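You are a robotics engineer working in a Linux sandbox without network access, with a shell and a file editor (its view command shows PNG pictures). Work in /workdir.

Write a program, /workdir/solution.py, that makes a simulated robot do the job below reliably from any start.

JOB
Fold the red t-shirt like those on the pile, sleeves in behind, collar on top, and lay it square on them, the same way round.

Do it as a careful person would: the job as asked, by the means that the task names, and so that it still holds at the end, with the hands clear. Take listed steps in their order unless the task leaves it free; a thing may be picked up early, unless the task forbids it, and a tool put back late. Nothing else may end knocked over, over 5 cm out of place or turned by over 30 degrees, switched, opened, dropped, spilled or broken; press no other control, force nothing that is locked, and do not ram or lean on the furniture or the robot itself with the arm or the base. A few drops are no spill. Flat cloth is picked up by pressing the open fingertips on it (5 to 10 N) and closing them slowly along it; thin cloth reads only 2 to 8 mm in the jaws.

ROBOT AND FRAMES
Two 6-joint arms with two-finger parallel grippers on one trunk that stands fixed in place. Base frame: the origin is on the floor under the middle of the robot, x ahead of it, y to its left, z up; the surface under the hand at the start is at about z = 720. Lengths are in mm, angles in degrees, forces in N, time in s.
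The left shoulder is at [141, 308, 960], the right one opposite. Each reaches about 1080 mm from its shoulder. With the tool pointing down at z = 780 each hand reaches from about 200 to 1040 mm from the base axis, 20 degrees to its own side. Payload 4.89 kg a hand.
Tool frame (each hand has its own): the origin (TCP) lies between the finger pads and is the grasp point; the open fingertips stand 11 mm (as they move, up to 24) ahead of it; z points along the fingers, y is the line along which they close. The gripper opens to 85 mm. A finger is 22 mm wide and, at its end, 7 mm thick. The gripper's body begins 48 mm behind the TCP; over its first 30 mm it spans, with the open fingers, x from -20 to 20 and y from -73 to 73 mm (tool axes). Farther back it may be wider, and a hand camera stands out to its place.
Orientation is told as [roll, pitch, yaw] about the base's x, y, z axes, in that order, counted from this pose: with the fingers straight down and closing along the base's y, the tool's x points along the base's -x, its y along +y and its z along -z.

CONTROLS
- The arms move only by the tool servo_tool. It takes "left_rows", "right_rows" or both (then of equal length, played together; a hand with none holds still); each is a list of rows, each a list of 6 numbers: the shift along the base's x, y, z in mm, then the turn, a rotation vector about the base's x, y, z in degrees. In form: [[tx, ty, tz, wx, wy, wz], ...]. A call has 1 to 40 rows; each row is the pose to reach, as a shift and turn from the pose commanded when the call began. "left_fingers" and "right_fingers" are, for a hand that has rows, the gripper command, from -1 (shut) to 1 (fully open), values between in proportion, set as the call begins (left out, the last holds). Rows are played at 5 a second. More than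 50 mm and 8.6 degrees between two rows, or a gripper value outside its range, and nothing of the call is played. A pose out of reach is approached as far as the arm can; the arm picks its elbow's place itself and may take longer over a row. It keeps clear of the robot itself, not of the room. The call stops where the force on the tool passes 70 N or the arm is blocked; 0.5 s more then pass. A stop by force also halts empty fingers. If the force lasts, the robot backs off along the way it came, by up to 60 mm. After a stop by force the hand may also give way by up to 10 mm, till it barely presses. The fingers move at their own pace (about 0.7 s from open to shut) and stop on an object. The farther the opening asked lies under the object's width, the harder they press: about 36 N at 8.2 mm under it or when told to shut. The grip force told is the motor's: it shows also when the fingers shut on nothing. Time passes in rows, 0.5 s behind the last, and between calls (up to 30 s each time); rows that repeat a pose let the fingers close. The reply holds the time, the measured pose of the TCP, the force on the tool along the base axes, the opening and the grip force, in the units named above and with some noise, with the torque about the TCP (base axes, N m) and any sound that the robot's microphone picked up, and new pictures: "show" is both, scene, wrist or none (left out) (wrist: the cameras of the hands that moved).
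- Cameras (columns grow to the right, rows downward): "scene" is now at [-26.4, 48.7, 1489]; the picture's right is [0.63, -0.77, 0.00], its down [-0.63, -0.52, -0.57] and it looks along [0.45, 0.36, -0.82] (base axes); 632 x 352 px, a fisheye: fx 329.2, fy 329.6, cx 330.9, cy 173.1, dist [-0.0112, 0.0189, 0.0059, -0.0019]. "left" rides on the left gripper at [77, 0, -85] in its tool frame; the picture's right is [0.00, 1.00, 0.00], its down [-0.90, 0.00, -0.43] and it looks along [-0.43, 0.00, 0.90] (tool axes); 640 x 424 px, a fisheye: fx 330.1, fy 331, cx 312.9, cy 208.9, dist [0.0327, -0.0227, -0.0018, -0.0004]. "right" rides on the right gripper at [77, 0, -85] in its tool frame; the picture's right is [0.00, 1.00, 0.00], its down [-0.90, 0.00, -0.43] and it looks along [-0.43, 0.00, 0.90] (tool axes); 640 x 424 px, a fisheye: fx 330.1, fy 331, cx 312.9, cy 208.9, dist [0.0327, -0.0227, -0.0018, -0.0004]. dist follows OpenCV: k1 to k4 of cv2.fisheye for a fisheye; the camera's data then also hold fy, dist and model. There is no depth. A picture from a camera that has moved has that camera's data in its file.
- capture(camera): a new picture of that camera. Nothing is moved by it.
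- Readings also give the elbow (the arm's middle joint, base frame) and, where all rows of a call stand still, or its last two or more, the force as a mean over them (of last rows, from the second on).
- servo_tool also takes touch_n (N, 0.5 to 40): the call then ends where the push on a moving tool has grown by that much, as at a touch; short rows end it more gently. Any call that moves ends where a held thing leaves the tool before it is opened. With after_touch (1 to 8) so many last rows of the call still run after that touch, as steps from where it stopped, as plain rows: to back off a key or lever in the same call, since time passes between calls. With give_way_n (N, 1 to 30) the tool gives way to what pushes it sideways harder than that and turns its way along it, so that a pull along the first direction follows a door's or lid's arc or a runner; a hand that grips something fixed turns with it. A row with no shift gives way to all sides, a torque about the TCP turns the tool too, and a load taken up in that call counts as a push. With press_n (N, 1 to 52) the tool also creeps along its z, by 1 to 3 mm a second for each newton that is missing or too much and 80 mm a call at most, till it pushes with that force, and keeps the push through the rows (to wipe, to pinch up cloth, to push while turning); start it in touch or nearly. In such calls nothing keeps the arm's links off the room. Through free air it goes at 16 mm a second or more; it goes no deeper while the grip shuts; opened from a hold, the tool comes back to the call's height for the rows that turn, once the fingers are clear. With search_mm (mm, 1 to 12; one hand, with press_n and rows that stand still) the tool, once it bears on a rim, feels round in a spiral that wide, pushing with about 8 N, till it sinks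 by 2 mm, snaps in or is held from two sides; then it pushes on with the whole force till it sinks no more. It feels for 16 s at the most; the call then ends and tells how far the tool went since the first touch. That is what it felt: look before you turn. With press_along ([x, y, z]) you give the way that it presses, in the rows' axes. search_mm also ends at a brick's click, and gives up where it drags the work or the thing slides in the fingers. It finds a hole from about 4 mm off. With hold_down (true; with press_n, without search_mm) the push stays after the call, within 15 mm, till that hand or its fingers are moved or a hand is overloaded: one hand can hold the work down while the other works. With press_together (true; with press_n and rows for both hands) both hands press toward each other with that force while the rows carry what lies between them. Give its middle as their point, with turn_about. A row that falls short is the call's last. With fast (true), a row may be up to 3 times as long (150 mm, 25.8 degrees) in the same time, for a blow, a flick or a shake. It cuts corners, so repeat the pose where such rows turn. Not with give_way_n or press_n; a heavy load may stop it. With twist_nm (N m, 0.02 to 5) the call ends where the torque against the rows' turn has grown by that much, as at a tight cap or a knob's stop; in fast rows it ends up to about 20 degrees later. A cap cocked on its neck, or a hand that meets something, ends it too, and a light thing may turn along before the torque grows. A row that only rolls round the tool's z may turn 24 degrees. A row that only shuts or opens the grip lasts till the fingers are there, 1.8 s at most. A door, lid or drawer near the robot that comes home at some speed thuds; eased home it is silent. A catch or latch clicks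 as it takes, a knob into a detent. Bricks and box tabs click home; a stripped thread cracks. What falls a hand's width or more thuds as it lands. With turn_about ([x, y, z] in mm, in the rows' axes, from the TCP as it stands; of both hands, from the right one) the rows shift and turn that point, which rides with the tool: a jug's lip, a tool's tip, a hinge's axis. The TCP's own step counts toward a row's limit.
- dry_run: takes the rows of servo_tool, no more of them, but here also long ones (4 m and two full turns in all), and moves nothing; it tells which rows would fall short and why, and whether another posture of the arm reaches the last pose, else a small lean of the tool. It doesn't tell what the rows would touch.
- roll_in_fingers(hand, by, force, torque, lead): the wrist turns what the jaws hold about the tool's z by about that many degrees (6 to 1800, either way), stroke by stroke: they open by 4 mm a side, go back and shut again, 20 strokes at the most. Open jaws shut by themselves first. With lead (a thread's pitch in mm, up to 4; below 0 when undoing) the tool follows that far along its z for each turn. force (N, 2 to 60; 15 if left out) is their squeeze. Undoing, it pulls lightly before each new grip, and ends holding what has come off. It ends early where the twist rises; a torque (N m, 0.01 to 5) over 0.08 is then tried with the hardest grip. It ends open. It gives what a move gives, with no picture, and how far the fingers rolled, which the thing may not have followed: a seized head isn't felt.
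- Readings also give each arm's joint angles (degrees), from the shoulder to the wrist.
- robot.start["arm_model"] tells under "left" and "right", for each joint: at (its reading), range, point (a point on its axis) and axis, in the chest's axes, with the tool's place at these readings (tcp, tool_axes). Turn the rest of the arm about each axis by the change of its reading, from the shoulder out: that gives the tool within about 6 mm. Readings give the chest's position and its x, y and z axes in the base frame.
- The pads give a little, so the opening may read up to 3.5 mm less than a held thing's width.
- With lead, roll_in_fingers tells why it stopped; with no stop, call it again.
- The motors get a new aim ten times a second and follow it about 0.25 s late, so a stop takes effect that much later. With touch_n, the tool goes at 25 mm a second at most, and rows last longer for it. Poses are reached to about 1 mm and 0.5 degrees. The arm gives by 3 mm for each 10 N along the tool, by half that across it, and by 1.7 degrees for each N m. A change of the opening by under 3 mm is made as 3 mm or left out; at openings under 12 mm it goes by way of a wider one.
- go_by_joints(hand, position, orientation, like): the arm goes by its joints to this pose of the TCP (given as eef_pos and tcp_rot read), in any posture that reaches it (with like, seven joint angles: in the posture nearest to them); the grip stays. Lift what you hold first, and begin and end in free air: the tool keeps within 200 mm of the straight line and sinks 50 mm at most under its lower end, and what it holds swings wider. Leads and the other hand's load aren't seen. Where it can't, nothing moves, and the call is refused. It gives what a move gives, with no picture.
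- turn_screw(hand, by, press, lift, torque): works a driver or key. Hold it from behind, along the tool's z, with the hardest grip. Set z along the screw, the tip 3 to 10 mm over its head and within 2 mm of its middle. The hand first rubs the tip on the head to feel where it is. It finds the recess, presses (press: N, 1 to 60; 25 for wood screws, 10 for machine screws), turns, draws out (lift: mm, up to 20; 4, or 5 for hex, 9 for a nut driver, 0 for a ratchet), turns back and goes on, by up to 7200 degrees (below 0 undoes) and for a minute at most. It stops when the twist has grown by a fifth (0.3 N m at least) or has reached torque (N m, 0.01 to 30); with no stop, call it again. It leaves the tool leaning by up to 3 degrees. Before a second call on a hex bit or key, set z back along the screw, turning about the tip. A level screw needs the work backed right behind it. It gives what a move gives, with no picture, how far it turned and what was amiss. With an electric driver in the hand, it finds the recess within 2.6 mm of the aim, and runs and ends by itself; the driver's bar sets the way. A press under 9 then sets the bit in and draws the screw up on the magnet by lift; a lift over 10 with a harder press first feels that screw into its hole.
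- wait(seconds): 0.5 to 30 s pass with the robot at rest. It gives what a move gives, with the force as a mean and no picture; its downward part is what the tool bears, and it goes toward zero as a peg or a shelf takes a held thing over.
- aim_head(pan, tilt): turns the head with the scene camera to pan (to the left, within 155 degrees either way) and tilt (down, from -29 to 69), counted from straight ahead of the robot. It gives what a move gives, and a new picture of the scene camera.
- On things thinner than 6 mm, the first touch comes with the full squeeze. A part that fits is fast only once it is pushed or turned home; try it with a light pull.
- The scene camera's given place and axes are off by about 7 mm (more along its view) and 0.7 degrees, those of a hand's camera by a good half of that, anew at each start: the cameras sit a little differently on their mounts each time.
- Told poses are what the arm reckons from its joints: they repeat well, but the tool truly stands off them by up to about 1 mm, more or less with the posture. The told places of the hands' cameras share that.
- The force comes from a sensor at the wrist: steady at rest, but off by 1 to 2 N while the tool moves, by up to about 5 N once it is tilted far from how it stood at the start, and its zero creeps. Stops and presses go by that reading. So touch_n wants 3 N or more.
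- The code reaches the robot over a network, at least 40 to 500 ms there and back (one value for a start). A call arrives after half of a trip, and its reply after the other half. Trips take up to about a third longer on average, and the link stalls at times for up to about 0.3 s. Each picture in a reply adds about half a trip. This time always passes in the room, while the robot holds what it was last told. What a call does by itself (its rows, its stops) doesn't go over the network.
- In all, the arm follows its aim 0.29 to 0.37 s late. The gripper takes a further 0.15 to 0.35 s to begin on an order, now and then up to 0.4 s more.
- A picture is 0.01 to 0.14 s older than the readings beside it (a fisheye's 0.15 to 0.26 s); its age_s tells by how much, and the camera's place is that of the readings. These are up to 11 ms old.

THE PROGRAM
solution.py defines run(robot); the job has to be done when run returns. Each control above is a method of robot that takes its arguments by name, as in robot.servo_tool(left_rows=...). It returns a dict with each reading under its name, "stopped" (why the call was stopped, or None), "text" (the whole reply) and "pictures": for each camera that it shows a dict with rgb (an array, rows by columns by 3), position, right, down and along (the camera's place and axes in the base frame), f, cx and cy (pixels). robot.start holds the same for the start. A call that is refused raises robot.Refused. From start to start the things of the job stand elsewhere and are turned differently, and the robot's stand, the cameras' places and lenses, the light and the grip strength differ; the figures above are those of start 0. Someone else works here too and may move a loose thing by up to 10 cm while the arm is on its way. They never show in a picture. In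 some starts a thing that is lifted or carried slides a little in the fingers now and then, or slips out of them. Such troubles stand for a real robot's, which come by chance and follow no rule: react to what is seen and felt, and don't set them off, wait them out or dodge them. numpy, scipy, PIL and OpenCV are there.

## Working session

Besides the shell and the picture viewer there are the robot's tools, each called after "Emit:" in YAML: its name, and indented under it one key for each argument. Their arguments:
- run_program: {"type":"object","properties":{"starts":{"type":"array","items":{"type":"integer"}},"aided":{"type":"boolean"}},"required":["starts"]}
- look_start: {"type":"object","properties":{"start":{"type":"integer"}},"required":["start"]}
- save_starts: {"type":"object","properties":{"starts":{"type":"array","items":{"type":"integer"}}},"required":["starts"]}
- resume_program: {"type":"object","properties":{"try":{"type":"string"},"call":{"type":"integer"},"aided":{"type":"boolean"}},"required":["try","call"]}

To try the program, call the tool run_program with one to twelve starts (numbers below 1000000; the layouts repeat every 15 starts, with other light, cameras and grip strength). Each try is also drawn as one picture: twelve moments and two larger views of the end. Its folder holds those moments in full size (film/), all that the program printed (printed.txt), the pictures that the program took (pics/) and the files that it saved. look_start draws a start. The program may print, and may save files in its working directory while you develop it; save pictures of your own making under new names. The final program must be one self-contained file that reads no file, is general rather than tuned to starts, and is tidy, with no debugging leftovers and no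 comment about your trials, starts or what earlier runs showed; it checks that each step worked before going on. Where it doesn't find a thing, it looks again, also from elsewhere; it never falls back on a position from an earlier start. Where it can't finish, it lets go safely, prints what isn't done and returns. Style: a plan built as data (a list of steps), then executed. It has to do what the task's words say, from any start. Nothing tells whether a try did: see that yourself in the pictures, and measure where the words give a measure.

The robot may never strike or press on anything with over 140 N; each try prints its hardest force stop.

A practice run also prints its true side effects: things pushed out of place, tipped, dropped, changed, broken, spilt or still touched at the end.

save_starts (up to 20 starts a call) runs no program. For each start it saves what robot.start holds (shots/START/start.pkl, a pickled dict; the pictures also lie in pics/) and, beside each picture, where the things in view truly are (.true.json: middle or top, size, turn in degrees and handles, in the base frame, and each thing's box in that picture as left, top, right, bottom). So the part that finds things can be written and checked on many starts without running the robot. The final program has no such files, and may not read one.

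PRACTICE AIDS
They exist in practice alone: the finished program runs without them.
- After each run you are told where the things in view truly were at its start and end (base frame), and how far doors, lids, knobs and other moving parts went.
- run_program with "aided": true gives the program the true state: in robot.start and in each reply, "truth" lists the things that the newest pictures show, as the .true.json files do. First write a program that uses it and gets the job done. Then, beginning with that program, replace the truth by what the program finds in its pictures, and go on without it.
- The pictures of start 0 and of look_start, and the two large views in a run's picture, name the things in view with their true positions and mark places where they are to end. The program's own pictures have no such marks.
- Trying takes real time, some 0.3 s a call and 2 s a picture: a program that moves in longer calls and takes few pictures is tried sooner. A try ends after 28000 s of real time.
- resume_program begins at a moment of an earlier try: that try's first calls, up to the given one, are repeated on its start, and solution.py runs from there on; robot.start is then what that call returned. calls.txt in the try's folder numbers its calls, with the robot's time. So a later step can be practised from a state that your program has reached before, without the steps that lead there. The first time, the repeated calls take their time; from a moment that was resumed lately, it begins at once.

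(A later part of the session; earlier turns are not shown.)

View /workdir/view/a.png

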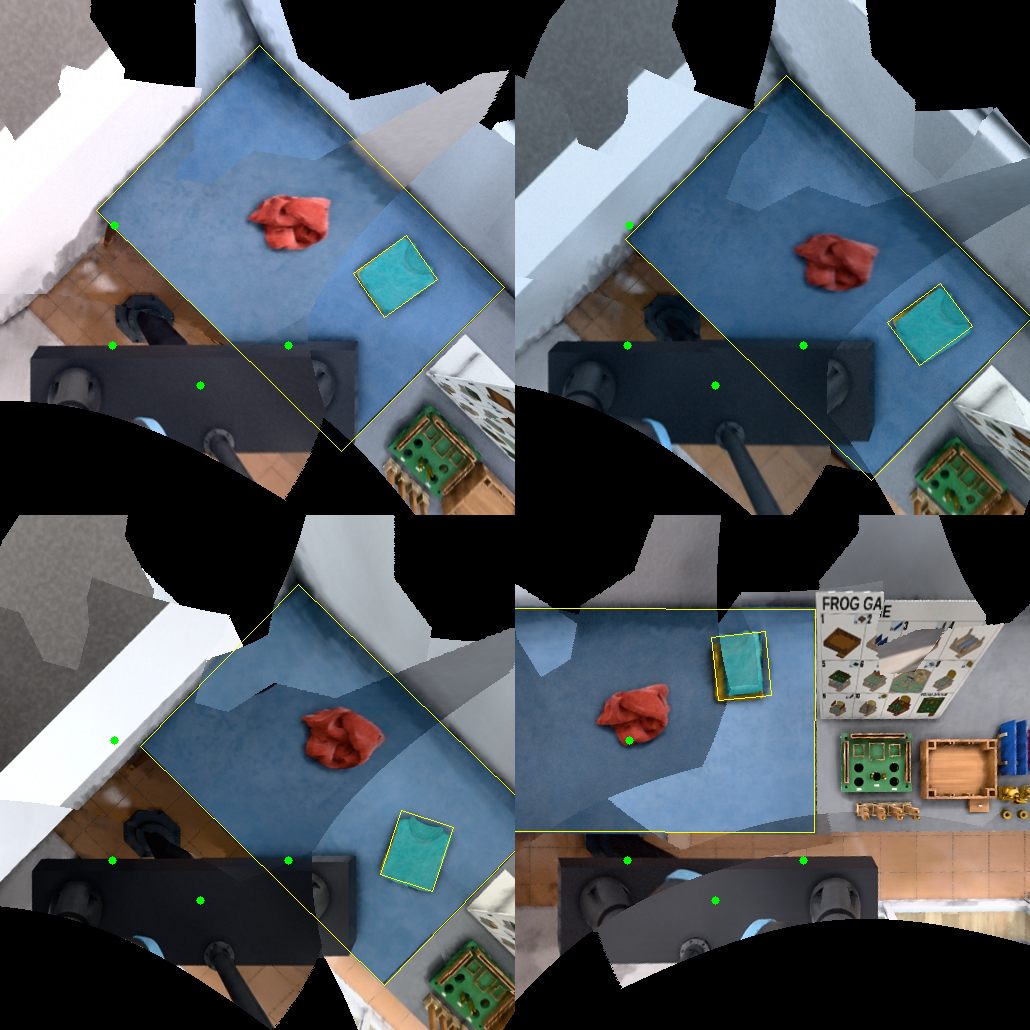

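View /workdir/runs/014_start8/film.png

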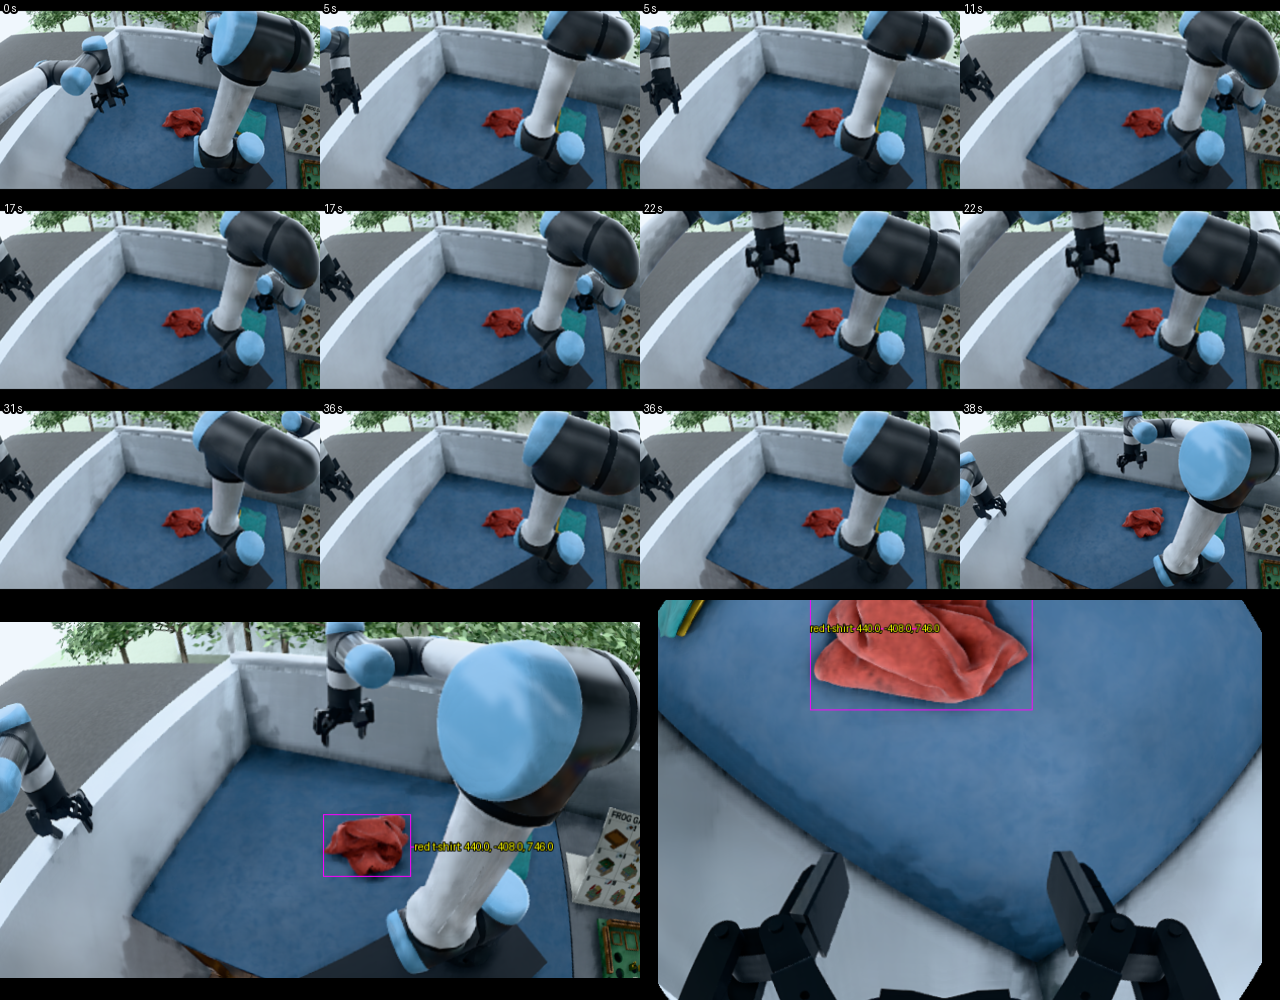

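```bash
cd /workdir && wc -l src/* && cat src/10_head* src/20_arm* src/30_motion*
```

```text
  117 src/10_head.py
  122 src/20_arm.py
  105 src/30_motion.py
  123 src/40_vision.py
  195 src/45_shapes.py
  192 src/50_eyes.py
  244 src/60_handling.py
  279 src/70_job.py
 1377 total
"""Fold a crumpled red t-shirt and lay it square on the pile of folded ones.

Lengths are in mm and angles in degrees, in the robot's base frame. A hand's pose is
[x, y, z, yaw, lean x, lean y]: the lean is how far, and which way, the fingers point off the vertical.
"""
import collections
import itertools

import cv2
import numpy as np
from scipy import ndimage, optimize
from scipy.spatial import cKDTree
from scipy.spatial.transform import Rotation

HANDS = ("left", "right")
TABLE = 720.0            # about the height of the work surface
WALL_TOP = 1100.0        # whatever stands round the mat is taken to be this high
PLATE_FRONT = 170.0      # the plate that carries the arms ends here ...
PLATE_SIDE = 580.0       # ... and here,
PLATE_TOP = 800.0        # and is this high
LOOK_Z = 1220.0          # the hands look down from this height
HOVER_Z = 850.0          # and travel no lower than this
OPEN = 85.0


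class Trouble(Exception):
    """A step did not work out."""


class Missed(Trouble):
    """The shirt was not picked up, so the step can be begun again."""


class NoRoom(Trouble):
    """The hands can't make this move."""


def other(hand):
    return HANDS[hand == "left"]


# ---------------------------------------------------------------- geometry

def norm(v):
    return np.linalg.norm(v, axis=-1)


def unit(v):
    v = np.asarray(v, float)
    return v / (norm(v)[..., None] + 1e-9)


def heading(angle):
    a = np.radians(angle)
    return np.stack([np.cos(a), np.sin(a)], -1)


def bearing(v):
    v = np.asarray(v)
    return np.degrees(np.arctan2(v[..., 1], v[..., 0]))


def left_of(v):
    v = np.asarray(v)
    return np.stack([-v[..., 1], v[..., 0]], -1)


def dot(a, b):
    return (np.asarray(a) * b).sum(-1)


def wrap(angle, period=360.0):
    return (angle + period / 2) % period - period / 2


def pose(xy, z, yaw, lean=(0.0, 0.0)):
    """A pose, or an array of them if any argument is an array."""
    xy, lean = np.asarray(xy, float), np.asarray(lean, float)
    return np.stack(np.broadcast_arrays(xy[..., 0], xy[..., 1], z, yaw, lean[..., 0], lean[..., 1]), -1)


def raised(p, z):
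    return pose(p[..., :2], z, p[..., 3], p[..., 4:])


def tool_axes(p):
    """The tool's x, y and z at a pose, as the columns of a matrix."""
    q = np.reshape(p, (-1, 6))
    lean = Rotation.from_rotvec(np.c_[q[:, 5], -q[:, 4], np.zeros(len(q))], degrees=True)
    turn = lean * Rotation.from_euler("z", q[:, 3:4], degrees=True)
    return (turn.as_matrix() * [-1, 1, -1]).reshape(np.shape(p)[:-1] + (3, 3))


def tips_of(p):
    """Where the shut fingertips are at a pose."""
    return p[..., :3] + fingertip_reach(0.0) * tool_axes(p)[..., 2]


def with_tips_at(xy, z, yaw, lean=(0.0, 0.0)):
    p = pose(xy, z, yaw, lean)
    p[..., :3] += p[..., :3] - tips_of(p)
    return p


def pose_from_reading(position, angles, yaw_near):
    turn = Rotation.from_euler("xyz", angles, degrees=True)
    down = turn.apply([0, 0, -1])
    lean = unit(down[:2]) * np.degrees(np.arccos(np.clip(-down[2], -1, 1)))
    upright = Rotation.from_rotvec([lean[1], -lean[0], 0], degrees=True).inv() * turn
    yaw = bearing(upright.apply([1, 0, 0]))
    return pose(position[:2], position[2], yaw_near + wrap(yaw - yaw_near), lean)


def fingertip_reach(opening):
    """How far the fingertips stand ahead of the TCP."""
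    return 24.0 - 13.0 * (opening / OPEN) ** 2


# ---------------------------------------------------------------- arms

class Arm:
    """Where an arm's parts are for a given hand pose, in the elbow-up posture."""

    HAND_BALLS = np.array([[0, 0, 0, 22], [0, 38, -55, 32], [0, -38, -55, 32], [0, 0, -110, 45],
                           [77, 0, -95, 35], [0, 0, -175, 45], [0, 0, -255, 55]], float)
    RADII = np.r_[HAND_BALLS[:, 3], 58, 58, 48, 48, 55, 70, 70, 95, 115, 120]

    def __init__(self, model, chest):
        at = np.array(model["point"], float)
        self.base = at[0] + chest
        self.side = np.sign(at[0, 1])
        axis = np.array(model["axis"][1], float)
        self.offset = abs((at[5] - at[0]) @ axis)
        in_plane = at - np.outer(at @ axis, axis)
        self.upper, self.fore = norm(in_plane[3] - in_plane[1]), norm(in_plane[4] - in_plane[3])
        self.wrist = norm(at[6] - at[5]) / np.sqrt(2)
        self.tool = self.wrist + norm(np.array(model["tcp"]) - at[6])

    def azimuth(self, xy):
        """The direction of the arm's plane with the wrist over this place."""
        v = np.asarray(xy) - self.base[:2]
        return bearing(v) + self.side * np.degrees(np.arcsin(self.offset / np.maximum(norm(v), self.offset)))

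    def balls(self, p):
        """The middles of balls that cover hand and arm, and the room left before the arm's limits."""
        axes = tool_axes(p)
        hand = p[..., None, :3] + self.HAND_BALLS[:, :3] @ np.swapaxes(axes, -1, -2)
        along = axes[..., 2]
        knuckle = p[..., :3] - self.tool * along
        azimuth = self.azimuth(knuckle[..., :2])
        flat = np.zeros(azimuth.shape + (1,))
        out = np.concatenate([heading(azimuth), flat], -1)
        across = np.concatenate([heading(azimuth + 90), flat], -1)
        link = unit(np.cross(along, across))
        inner = knuckle - self.wrist * link
        outer = inner + self.side * self.offset * across
        u, h = dot(outer - self.base, out), outer[..., 2] - self.base[2]
        span = np.hypot(u, h)
        rise = np.arctan2(h, u) + np.arccos(np.clip((self.upper ** 2 + span ** 2 - self.fore ** 2)
                                                    / (2 * self.upper * span + 1e-9), -1, 1))
        elbow = self.base + self.upper * (out * np.cos(rise)[..., None] + np.sin(rise)[..., None] * [0, 0, 1])
        beside = -self.side * self.offset * across
        arm = np.stack([inner, outer] + [outer + (elbow - outer) * s for s in (0.25, 0.5, 0.75, 1.0)]
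                       + [self.base + beside + (elbow - self.base) * s for s in (1.0, 0.67, 0.33, 0.0)], -2)
        roll = np.degrees(np.arctan2(dot(np.cross(link, axes[..., 0]), along), -dot(link, axes[..., 0])))
        rough = p[..., 3] - azimuth
        roll = rough + wrap(roll - rough)
        room = np.minimum.reduce([self.upper + self.fore - 15 - span, span - 150, u - 90, 3 * (168 - abs(roll)),
                                  3 * (68 - np.degrees(np.arcsin(np.minimum(abs(dot(along, across)), 1))))])
        return np.concatenate([hand, arm], -2), room

    def leaning_to_reach(self, p):
        """The pose with the hand leaning about its fingertips as far as it takes to bring it within reach."""
        p = np.array(p, float)
        outward, tips = unit(p[..., :2] - self.base[:2]), tips_of(p)
        for _ in range(18):
            _, room = self.balls(p)
            short = (room < 12) & (norm(p[..., :2] - self.base[:2]) > 450) & (norm(p[..., 4:]) < 60)
            if not short.any():
                break
            p[..., 4:] += 4 * outward * short[..., None]
            p[..., :3] += tips - tips_of(p)
        return p


class Room:
    """The mat, what stands round it and the pile on it: how much room they leave for hands and cloth."""

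    def __init__(self, arms):
        self.arms = arms
        self.normals, self.limits = np.zeros((0, 2)), np.zeros(0)
        self.middle = np.array([600.0, 0.0])
        self.mat = self.pile = None
        self.pile_top = TABLE

    def set_mat(self, mat):
        self.mat, self.middle, corners = mat, mat.origin, mat.corners()
        self.normals = unit((corners + np.roll(corners, 1, 0)) / 2 - self.middle)
        self.limits = dot(self.normals, corners)

    def for_cloth(self, xy):
        """The distance from a place to the nearest thing that cloth should not lie on."""
        room = np.minimum((self.limits - xy @ self.normals.T).min(-1), xy[..., 0] - PLATE_FRONT)
        return room if self.pile is None else np.minimum(room, self.pile.distance(xy) - 25)

    def floor(self, xy):
        """The highest thing that open fingers may meet at this place."""
        return self.pile_top if self.pile is not None and self.pile.distance(xy) < 65 else TABLE

    def rest_pose(self, hand, aside=0.0):
        arm = self.arms[hand]
        azimuth = bearing(self.middle - arm.base[:2]) + 45 * arm.side + aside
        return pose(arm.base[:2] + 430 * heading(azimuth), LOOK_Z, azimuth)

    def _round_arm(self, balls):
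        walls = self.limits > 0
        above = balls[..., 2] - WALL_TOP
        inside = (self.limits[walls] - balls[..., :2] @ self.normals[walls].T).min(-1, initial=1e3)
        plate = np.maximum.reduce([balls[..., 0] - PLATE_FRONT, abs(balls[..., 1]) - PLATE_SIDE,
                                   balls[..., 2] - PLATE_TOP])
        room = (np.minimum(np.maximum(inside, above), plate) - Arm.RADII)[..., :10].min(-1)
        table = (balls[..., 1:, 2] - Arm.RADII[1:]).min(-1) - TABLE
        return np.minimum(room, 4 * table)

    def for_hands(self, poses):
        """The least room that the hands' poses leave, to the arms' limits, the walls and each other. A hand with none rests."""
        (left, left_reach), (right, right_reach) = (self.arms[hand].balls(poses.get(hand, self.rest_pose(hand))) for hand in HANDS)
        gaps = norm(left[..., :, None, :] - right[..., None, :, :]) - Arm.RADII[:, None] - Arm.RADII
        return np.min(np.broadcast_arrays(left_reach, right_reach, self._round_arm(left), self._round_arm(right),
                                          gaps.min((-1, -2)) - 10), 0)

    def places(self, step=40.0, turn=15.0):
        """Places on the free part of the mat, each with every direction."""
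        ticks = np.arange(-640.0, 641.0, step)
        xy = self.middle + np.stack(np.meshgrid(ticks, ticks), -1).reshape(-1, 2)
        xy = xy[self.for_cloth(xy) > 100]
        angles = np.arange(-180.0, 180.0, turn)
        return np.repeat(xy, len(angles), 0), np.tile(angles, len(xy))


# ---------------------------------------------------------------- motion

class Hands:
    """Moves the two hands through poses and keeps their latest readings."""

    def __init__(self, robot):
        self.robot, self.reading = robot, robot.start
        chest = np.array(robot.start["chest position"], float)
        self.arms = {hand: Arm(robot.start["arm_model"][hand], chest) for hand in HANDS}
        self.room = Room(self.arms)
        self.at = {hand: self.measured(hand) for hand in HANDS}

    def measured(self, hand):
        joints = self.reading[hand + "_joint angles"]
        return pose_from_reading(self.reading[hand + "_eef_pos"], self.reading[hand + "_tcp_rot"],
                                 self.arms[hand].side * (joints[6] - joints[0]))

    def opening(self, hand):
        return self.reading[hand + "_gripper_width"]

    def rows(self, paths, speed, spin=42.0):
        """Poses at five a second along the paths, which have equally many waypoints."""
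        ways = {hand: np.vstack([self.at[hand], path]) for hand, path in paths.items()}
        legs = np.stack([np.diff(way, axis=0) for way in ways.values()])
        turns = np.hypot(legs[..., 3], norm(legs[..., 4:]))
        times = np.maximum(norm(legs[..., :3]) / speed, turns / spin).max(0) * 5
        times = np.r_[0, np.cumsum(np.where(times < 0.01, 1.0, times))]
        ticks = np.linspace(0, times[-1], int(np.ceil(times[-1] - 1e-6)) + 1)[1:]
        return {hand: np.stack([np.interp(ticks, times, part) for part in way.T], -1) for hand, way in ways.items()}

    def steps_to(self, hand, poses):
        """Poses as the shifts and turns that lead to them from where the hand is."""
        origin = self.at[hand]
        turn = Rotation.from_matrix(tool_axes(poses) @ tool_axes(origin).T).as_rotvec(degrees=True)
        return np.c_[poses[:, :3] - origin[:3], turn].round(3).tolist()

    def can_follow(self, paths):
        reply = self.robot.dry_run(**{hand + "_rows": self.steps_to(hand, path) for hand, path in paths.items()})
        return "would fall short" not in reply["text"]

    def move(self, paths, speed=240.0, spin=42.0, grips=None, **options):
        """Move along waypoints. Tells whether the move went to its end."""
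        return self.play(self.rows(paths, speed, spin), grips, **options)

    def play(self, rows, grips=None, **options):
        count, first = len(next(iter(rows.values()))), 0
        while first < count:
            turned = np.max([abs(way[first:first + 40, 3] - self.at[hand][3]) for hand, way in rows.items()], 0)
            last = first + int(np.sum(np.maximum.accumulate(turned) < 160))
            call = dict(options)
            for hand, way in rows.items():
                call[hand + "_rows"] = self.steps_to(hand, way[first:last])
            for hand, opening in (grips or {}).items():
                call[hand + "_fingers"] = 2 * opening / OPEN - 1
            self.reading, grips = self.robot.servo_tool(**call), None
            astray = False
            for hand, way in rows.items():
                off = self.measured(hand) - way[last - 1]
                lost = norm(off[:3]) > 15 or norm(off[3:]) > 5
                pressed = "press_n" in options
                self.at[hand] = self.measured(hand) if lost or pressed or self.reading["stopped"] else way[last - 1]
                astray |= lost and not pressed
            if astray or self.reading["stopped"]:
                return False
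            first = last
        return True

    def grip(self, grips, **options):
        self.move({hand: [self.at[hand]] for hand in grips}, grips=grips, **options)

    def swing(self, hand, start, goal, floor):
        """Waypoints from one pose to another: up to the floor, round the arm's base and down."""
        arm = self.arms[hand]
        ends = [raised(p, max(p[2], floor)) for p in (start, goal)]
        share = np.linspace(0, 1, 7)
        way = ends[0] + np.outer(share, ends[1] - ends[0])
        radial = np.array([p[:2] - arm.base[:2] for p in ends])
        way[:, :2] = arm.base[:2] + (np.interp(share, (0, 1), norm(radial))[:, None]
                                     * heading(np.interp(share, (0, 1), bearing(radial))))
        way[1:-1] = arm.leaning_to_reach(way[1:-1])
        return np.vstack([way, goal])

    def travel(self, goals, grips=None):
        """Bring empty hands to poses, by the first of several routes that keeps them clear. A hand with none rests."""
        rest = {hand: self.room.rest_pose(hand) for hand in HANDS}
        goals = {**rest, **goals}
        routes = [[goals], *([{hand: goals[hand]} for hand in order] for order in (HANDS, HANDS[::-1])),
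                  *([{b: rest[b]}, {a: goals[a]}, {b: goals[b]}] for a, b in (HANDS, HANDS[::-1])), [rest, goals]]
        best = None
        for route, floor in itertools.product(routes, (HOVER_Z, 1000.0)):
            at, legs, room = dict(self.at), [], np.inf
            for stage in route:
                legs.append({hand: self.swing(hand, at[hand], goal, floor) for hand, goal in stage.items()})
                room = min(room, self.room.for_hands({**at, **legs[-1]})[:-1].min())
                at.update(stage)
            if best is None or room > best[0] + 3:
                best = room, legs
            if room > 5:
                break
        for leg in best[1]:
            opening = {hand: width for hand, width in (grips or {}).items() if hand in leg}
            if not self.move(leg, speed=400, spin=80, grips=opening, fast=True):
                raise Trouble("an arm did not get where it was sent")
```

```bash
cd /workdir && cat src/40_vision* src/45_shapes*
```

```text
# ---------------------------------------------------------------- pictures

def box_corners(x, y, z):
    return np.array(list(itertools.product(x, y, z)), float)


class Picture:
    """A fisheye picture and the camera that took it."""

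    GRIPPER = [box_corners((-14, 14), (s * 37, s * 58), (-30, 16)) for s in (1, -1)] \
        + [box_corners((-20, 20), (s * 28, s * 76), (-60, -20)) for s in (1, -1)] \
        + [box_corners((-22, 22), (-80, 80), (-80, -52))]

    def __init__(self, data, hand_pose=None):
        self.rgb = np.asarray(data["rgb"])
        self.origin = np.array(data["position"], float)
        self.axes = np.array([data["right"], data["down"], data["along"]], float)
        self.focal = np.array([data["f"], data.get("fy", data["f"])])
        self.centre = np.array([data["cx"], data["cy"]])
        self.dist = np.r_[np.array(data.get("dist", np.zeros(4)))[::-1], 1.0]
        self.clear = np.zeros(self.rgb.shape[:2], np.uint8)
        cv2.circle(self.clear, tuple(self.centre.astype(int)), int(self.focal[0]), 1, -1)
        self.clear[[0, -1]] = self.clear[:, [0, -1]] = 0
        if hand_pose is not None:
            for box in self.GRIPPER:
                shadow = self.project(hand_pose[:3] + box @ tool_axes(hand_pose).T)
                cv2.fillConvexPoly(self.clear, cv2.convexHull(shadow.astype(np.int32)), 0)

    def _bent(self, angle):
        return angle * np.polyval(self.dist, angle ** 2)

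    def project(self, points):
        v = (points - self.origin) @ self.axes.T
        radius = norm(v[..., :2]) + 1e-9
        angle = np.minimum(np.arctan2(radius, v[..., 2]), 1.45)
        return self.centre + self.focal * v[..., :2] * (self._bent(angle) / radius)[..., None]

    def rays(self, pixels):
        q = (pixels - self.centre) / self.focal
        angle = bent = norm(q)
        for _ in range(6):
            angle = angle + bent - self._bent(angle)
        return np.concatenate([unit(q) * np.sin(angle)[..., None], np.cos(angle)[..., None]], -1) @ self.axes

    def on_plane(self, pixels, z):
        rays = self.rays(pixels)
        return self.origin[:2] + rays[..., :2] * ((z - self.origin[2]) / rays[..., 2:])


class TopView:
    """Pictures laid out on a level plane, rows along x and columns along y; earlier pictures lie on top."""

    def __init__(self, pictures, middle, half, z, cell):
        self.cell, self.z, self.origin = cell, z, np.asarray(middle, float) - half
        ticks = np.arange(0, 2 * half, cell)
        points = np.stack(np.meshgrid(ticks + self.origin[0], ticks + self.origin[1], [z], indexing="ij"), -1)[:, :, 0]
        self.rgb = np.zeros(points.shape, np.uint8)
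        self.seen = np.zeros(points.shape[:2], bool)
        for picture in pictures:
            pixels = picture.project(points).astype(np.float32)
            fresh = (cv2.remap(picture.clear, pixels, None, cv2.INTER_NEAREST) > 0) & ~self.seen
            self.rgb[fresh] = cv2.remap(picture.rgb, pixels, None, cv2.INTER_LINEAR)[fresh]
            self.seen |= fresh
        self.colours, self.grid = Colours(self.rgb), points[..., :2]

    def place(self, cells):
        return self.origin + self.cell * np.asarray(cells, float)

    def cells(self, places):
        return (np.asarray(places) - self.origin) / self.cell

    def points(self, mask):
        return self.place(np.argwhere(mask))

    def sample(self, values, places):
        cells = np.moveaxis(self.cells(places), -1, 0)
        return ndimage.map_coordinates(values, cells, output=float, order=1, mode="nearest")

    def cut_off(self, mask):
        """The places where a patch runs out of sight."""
        return self.points(mask & ndimage.binary_dilation(~self.seen, iterations=3, border_value=1))

    def outline(self, mask):
        contours, _ = cv2.findContours(mask.astype(np.uint8), cv2.RETR_EXTERNAL, cv2.CHAIN_APPROX_NONE)
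        ring = self.place(max(contours, key=len)[:, 0, ::-1])
        ring = ndimage.gaussian_filter1d(ring, 1.5, axis=0, mode="wrap")
        if dot(left_of(ring), np.roll(ring, -1, 0)).sum() < 0:
            ring = ring[::-1]
        return Outline(resampled(np.vstack([ring, ring[:1]]), Outline.STEP)[:-1])


def resampled(line, step):
    length = np.r_[0, np.cumsum(norm(np.diff(line, axis=0)))]
    ticks = np.linspace(0, length[-1], max(int(round(length[-1] / step)), 1) + 1)
    return np.stack([np.interp(ticks, length, part) for part in line.T], -1)


class Colours:
    """Sorts the cells of a view by colour, relative to how the mat looks in it."""

    def __init__(self, rgb):
        smooth = cv2.GaussianBlur(rgb.astype(np.float32) / 255, (0, 0), 0.8)
        self.hue, self.saturation, self.value = hue, saturation, value = np.moveaxis(
            cv2.cvtColor(smooth, cv2.COLOR_RGB2HSV), -1, 0)
        self.red = (abs(wrap(hue + 3)) < 19) & (saturation > 0.28) & (value > 0.08)
        blue = (abs(hue - 214) < 19) & (saturation > 0.2) & (value > 0.08)
        mat_hue, mat_saturation = (np.median(hue[blue]), np.percentile(saturation[blue], 70)) if blue.any() else (210, 0.5)
        self.mat = (abs(hue - mat_hue) < 12) & (saturation > 0.68 * mat_saturation) & (value > 0.08)
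        self.dyed = (abs(wrap(hue - mat_hue)) > 13) & (saturation > 0.3) & (value > 0.15) & ~self.red


def largest_patch(mask, cleaning=1):
    labels, count = ndimage.label(ndimage.binary_opening(mask, iterations=cleaning))
    if count == 0:
        return labels > 0
    return labels == 1 + np.argmax(np.bincount(labels.ravel())[1:])


def hull_of(mask):
    hull = np.zeros(mask.shape, np.uint8)
    cv2.fillConvexPoly(hull, cv2.convexHull(cv2.findNonZero(mask.astype(np.uint8))), 1)
    return hull > 0


# ---------------------------------------------------------------- shapes

class Frame:
    """A place on the table with a direction: `along` runs that way and `across` to its left."""

    def __init__(self, origin, forward):
        self.origin, self.forward = np.asarray(origin, float), np.asarray(forward, float)

    def local(self, xy):
        return np.stack([dot(xy - self.origin, self.forward), dot(xy - self.origin, left_of(self.forward))], -1)

    def at(self, along, across=0.0):
        along, across = np.asarray(along)[..., None], np.asarray(across)[..., None]
        return self.origin + along * self.forward + across * left_of(self.forward)


class Rectangle(Frame):
    def __init__(self, middle, forward, length, width):
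        super().__init__(middle, forward)
        self.size = np.array([length, width])

    def distance(self, xy):
        outside = abs(self.local(xy)) - self.size / 2
        return norm(np.maximum(outside, 0)) + np.minimum(outside.max(-1), 0)

    def corners(self):
        return self.at(*(self.size / 2 * [[1, 1], [-1, 1], [-1, -1], [1, -1]]).T)

    def facing(self, direction):
        """The same rectangle, with the side that lies most nearly that way as its front."""
        turns = int(np.round(wrap(bearing(direction) - bearing(self.forward)) / 90))
        return Rectangle(self.origin, heading(bearing(self.forward) + 90 * turns), *np.roll(self.size, turns))

    @staticmethod
    def fitted(ring):
        """The rectangle that most of an outline runs along."""
        middle, size, angle = cv2.minAreaRect(ring.astype(np.float32))
        fit = np.r_[middle, angle, size]
        for slack in (12.0, 3.0):
            fit = optimize.least_squares(lambda q: Rectangle(q[:2], heading(q[2]), *q[3:]).distance(ring), fit,
                                         loss="cauchy", f_scale=slack).x
        return Rectangle(fit[:2], heading(fit[2]), *fit[3:])

    def reaching(self, ring):
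        """The same rectangle with its front moved to the foremost point of an outline."""
        back, front = -self.size[0] / 2, self.local(ring)[:, 0].max()
        return Rectangle(self.at((back + front) / 2), self.forward, front - back, self.size[1])


def folded_shape(ring):
    """The rectangle round a folded shirt, whose front is the side with the hollow of the neck."""
    box = Rectangle.fitted(ring)
    sides = [box.facing(heading(bearing(box.forward) + turn)) for turn in (0, 90, 180, 270)]

    def hollow(side):
        along, across = side.local(ring).T
        near, share = along > side.size[0] / 4, abs(across) / side.size[1]
        return along[near & (share > 0.2) & (share < 0.36)].max(initial=0) - along[near & (share < 0.08)].max(initial=0)

    return max(sides, key=hollow).reaching(ring)


class Outline:
    """A closed, counter-clockwise line of points STEP apart."""

    STEP = 4.0

    def __init__(self, ring):
        self.ring, self.tree = ring, cKDTree(ring)
        self.outward = -left_of(unit(np.roll(ring, -2, 0) - np.roll(ring, 2, 0)))
        self.before = bearing(np.roll(ring, 2, 0) - np.roll(ring, 10, 0))
        self.after = bearing(np.roll(ring, -10, 0) - np.roll(ring, -2, 0))
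        self.turn = wrap(bearing(np.roll(ring, -7, 0) - ring) - bearing(ring - np.roll(ring, 7, 0)))
        self.corners = np.flatnonzero((self.turn > 35) & (self.turn == ndimage.maximum_filter1d(self.turn, 11, mode="wrap")))

    def nearest(self, xy):
        return self.ring[self.tree.query(xy)[1]]

    def nearest_corner(self, xy):
        return min(self.ring[self.corners], key=lambda corner: norm(corner - xy))

    def farthest(self, direction):
        return self.ring[np.argmax(self.ring @ direction)]

    def straight_from(self, index):
        """How far the outline runs straight on from one of its points, on the side where that is farther."""
        lengths = []
        for way in (1, -1):
            run = self.ring[(index + way * np.arange(3, 55)) % len(self.ring)]
            off_chord = abs((run - run[0]) @ left_of(unit(run - run[0])).T)
            lengths.append(self.STEP * np.argmax(np.r_[np.triu(off_chord).max(0) > 12, True]))
        return max(lengths)

    def edge(self, frame, outward, within):
        """The straight line along the part that faces one way and lies within bounds in a frame.

        Gives it as a frame that faces outward, and how far that part stands out from it.
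        """
        local = frame.local(self.ring)
        part = self.ring[(self.outward @ outward > 0.3) & (local > within[0]).all(1) & (local < within[1]).all(1)]
        if len(part) < 10:
            raise Trouble("an edge of the shirt is not where it should be")
        *way, x, y = cv2.fitLine(part.astype(np.float32), cv2.DIST_HUBER, 2.0, 0.01, 0.01).ravel()
        line = Frame((x, y), left_of(way) * np.sign(left_of(way) @ outward))
        return line, line.local(part)[:, 0].max()


class Pattern:
    """The outline of the shirt lying flat, in a frame that runs from the middle of the hem to the collar."""

    HEM, ARMPIT, CUFF, TIP, HORN, NAPE = np.array([(0, 160), (262, 160), (238, 203), (320, 250), (428, 54), (412, 0)], float)

    def __init__(self):
        seam = (self.TIP + self.HORN) / 2
        half = [("hem", (0, 0), self.HEM), ("side", self.HEM, self.ARMPIT - (40, 0)),
                ("cuff", self.CUFF, self.TIP), ("sleeve", self.TIP, seam), ("shoulder", seam, self.HORN),
                ("neck", self.HORN, self.NAPE)]
        points, outward, parts = [], [], []
        for (name, start, end), side in itertools.product(half, (1, -1)):
            line = resampled(np.array([start, end], float), 9.0)
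            points.append((line[1:] + line[:-1]) / 2 * (1, side))
            outward += [left_of(unit(line[-1] - line[0])) * (1, side)] * len(points[-1])
            parts += [(name, side)] * len(points[-1])
        self.points, self.outward, self.parts = np.vstack(points), np.array(outward), parts

    def chosen(self, names, sides=(1, -1)):
        return np.array([name in names and side in sides for name, side in self.parts])

    def _agreement(self, outline, origins, angles, use):
        frames = Frame(origins[:, None], heading(angles)[:, None])
        points = frames.at(*self.points[use].T)
        outward = frames.at(*self.outward[use].T) - frames.origin
        distance, index = outline.tree.query(points)
        facing = np.clip((dot(outward, outline.outward[index]) - 0.6) / 0.25, 0, 1)
        return points, outward, dot(outline.ring[index] - points, outward), distance, facing

    def agreement(self, outline, frame, use, slack=8.0):
        """Which share of these parts of the pattern runs along the outline."""
        *_, distance, facing = self._agreement(outline, frame.origin[None], bearing(frame.forward)[None], use)
        return float(np.mean(facing * np.exp(-(distance / slack) ** 4)))

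    def _settled(self, outline, origins, angles, use):
        for slack in (25, 25, 20, 15, 12, 9, 7, 7):
            points, outward, off, distance, facing = self._agreement(outline, origins, angles, use)
            weight = facing * np.exp(-(distance / slack) ** 2)
            centres = points.mean(1)
            effect = np.dstack([outward, dot(left_of(points - centres[:, None]), outward) / 200])
            normal = np.einsum("hn,hni,hnj->hij", weight, effect, effect) + 0.3 * np.eye(3)
            step = np.linalg.solve(normal, np.einsum("hn,hni,hn->hi", weight, effect, off)[..., None])[..., 0]
            origins = origins + step[:, :2] + left_of(origins - centres) * step[:, 2:] / 200
            angles = angles + np.degrees(step[:, 2] / 200)
        return origins, angles

    def refit(self, outline, frame, use):
        """The frame near this one in which these parts of the pattern lie on the outline."""
        origins, angles = self._settled(outline, frame.origin[None], bearing(frame.forward)[None], use)
        return Frame(origins[0], heading(angles[0]))

    def match(self, outline, anchors, use, stray):
        """Lay parts of the pattern on the outline, trying each anchor on each corner. Gives the best frame and score."""
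        origins, angles = [], []
        for (anchor, before, after), corner in itertools.product(anchors, outline.corners):
            for angle in (outline.before[corner] - bearing(anchor - before), outline.after[corner] - bearing(after - anchor)):
                origins.append(outline.ring[corner] - Frame((0, 0), heading(angle)).at(*anchor))
                angles.append(angle)
        if not angles:
            return Frame(outline.ring[0], (1, 0)), 0.0
        origins, angles = self._settled(outline, np.array(origins), np.array(angles), use)
        *_, distance, facing = self._agreement(outline, origins, angles, use)
        scores = np.mean(facing * np.exp(-(distance / 8.0) ** 4), 1)
        along, across = np.moveaxis(Frame(origins[:, None], heading(angles)[:, None]).local(outline.ring), -1, 0)
        scores -= np.mean(stray(along, across), 1)
        best = np.argmax(scores)
        return Frame(origins[best], heading(angles[best])), float(scores[best])

    @staticmethod
    def _anchor(corner, toward_hem, toward_neck, side):
        corner, before, after = (np.array(p) * (1, side) for p in (corner, toward_neck, toward_hem))
        return (corner, before, after) if side > 0 else (corner, after, before)

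    def find_hem(self, outline):
        anchors = [self._anchor(self.HEM, (0, 0), self.ARMPIT, side) for side in (1, -1)]
        return self.match(outline, anchors, self.chosen(("hem", "side")),
                          lambda along, across: 2 * ((along < -20) | (along < 170) & (abs(across) > self.HEM[1] + 25)))

    def find_sleeve(self, outline):
        """The frame, score and side of the sleeve that best shows with its shoulder and the neck."""
        found = []
        for side in (1, -1):
            use = self.chosen(("cuff", "sleeve", "shoulder"), (side,)) | self.chosen(("neck",))
            anchors = [self._anchor(self.TIP, self.CUFF, self.HORN, side), self._anchor(self.CUFF, self.ARMPIT, self.TIP, side)]
            found.append(self.match(outline, anchors, use, lambda along, across: along > self.HORN[0] + 30) + (side,))
        return max(found, key=lambda match: match[1])
```

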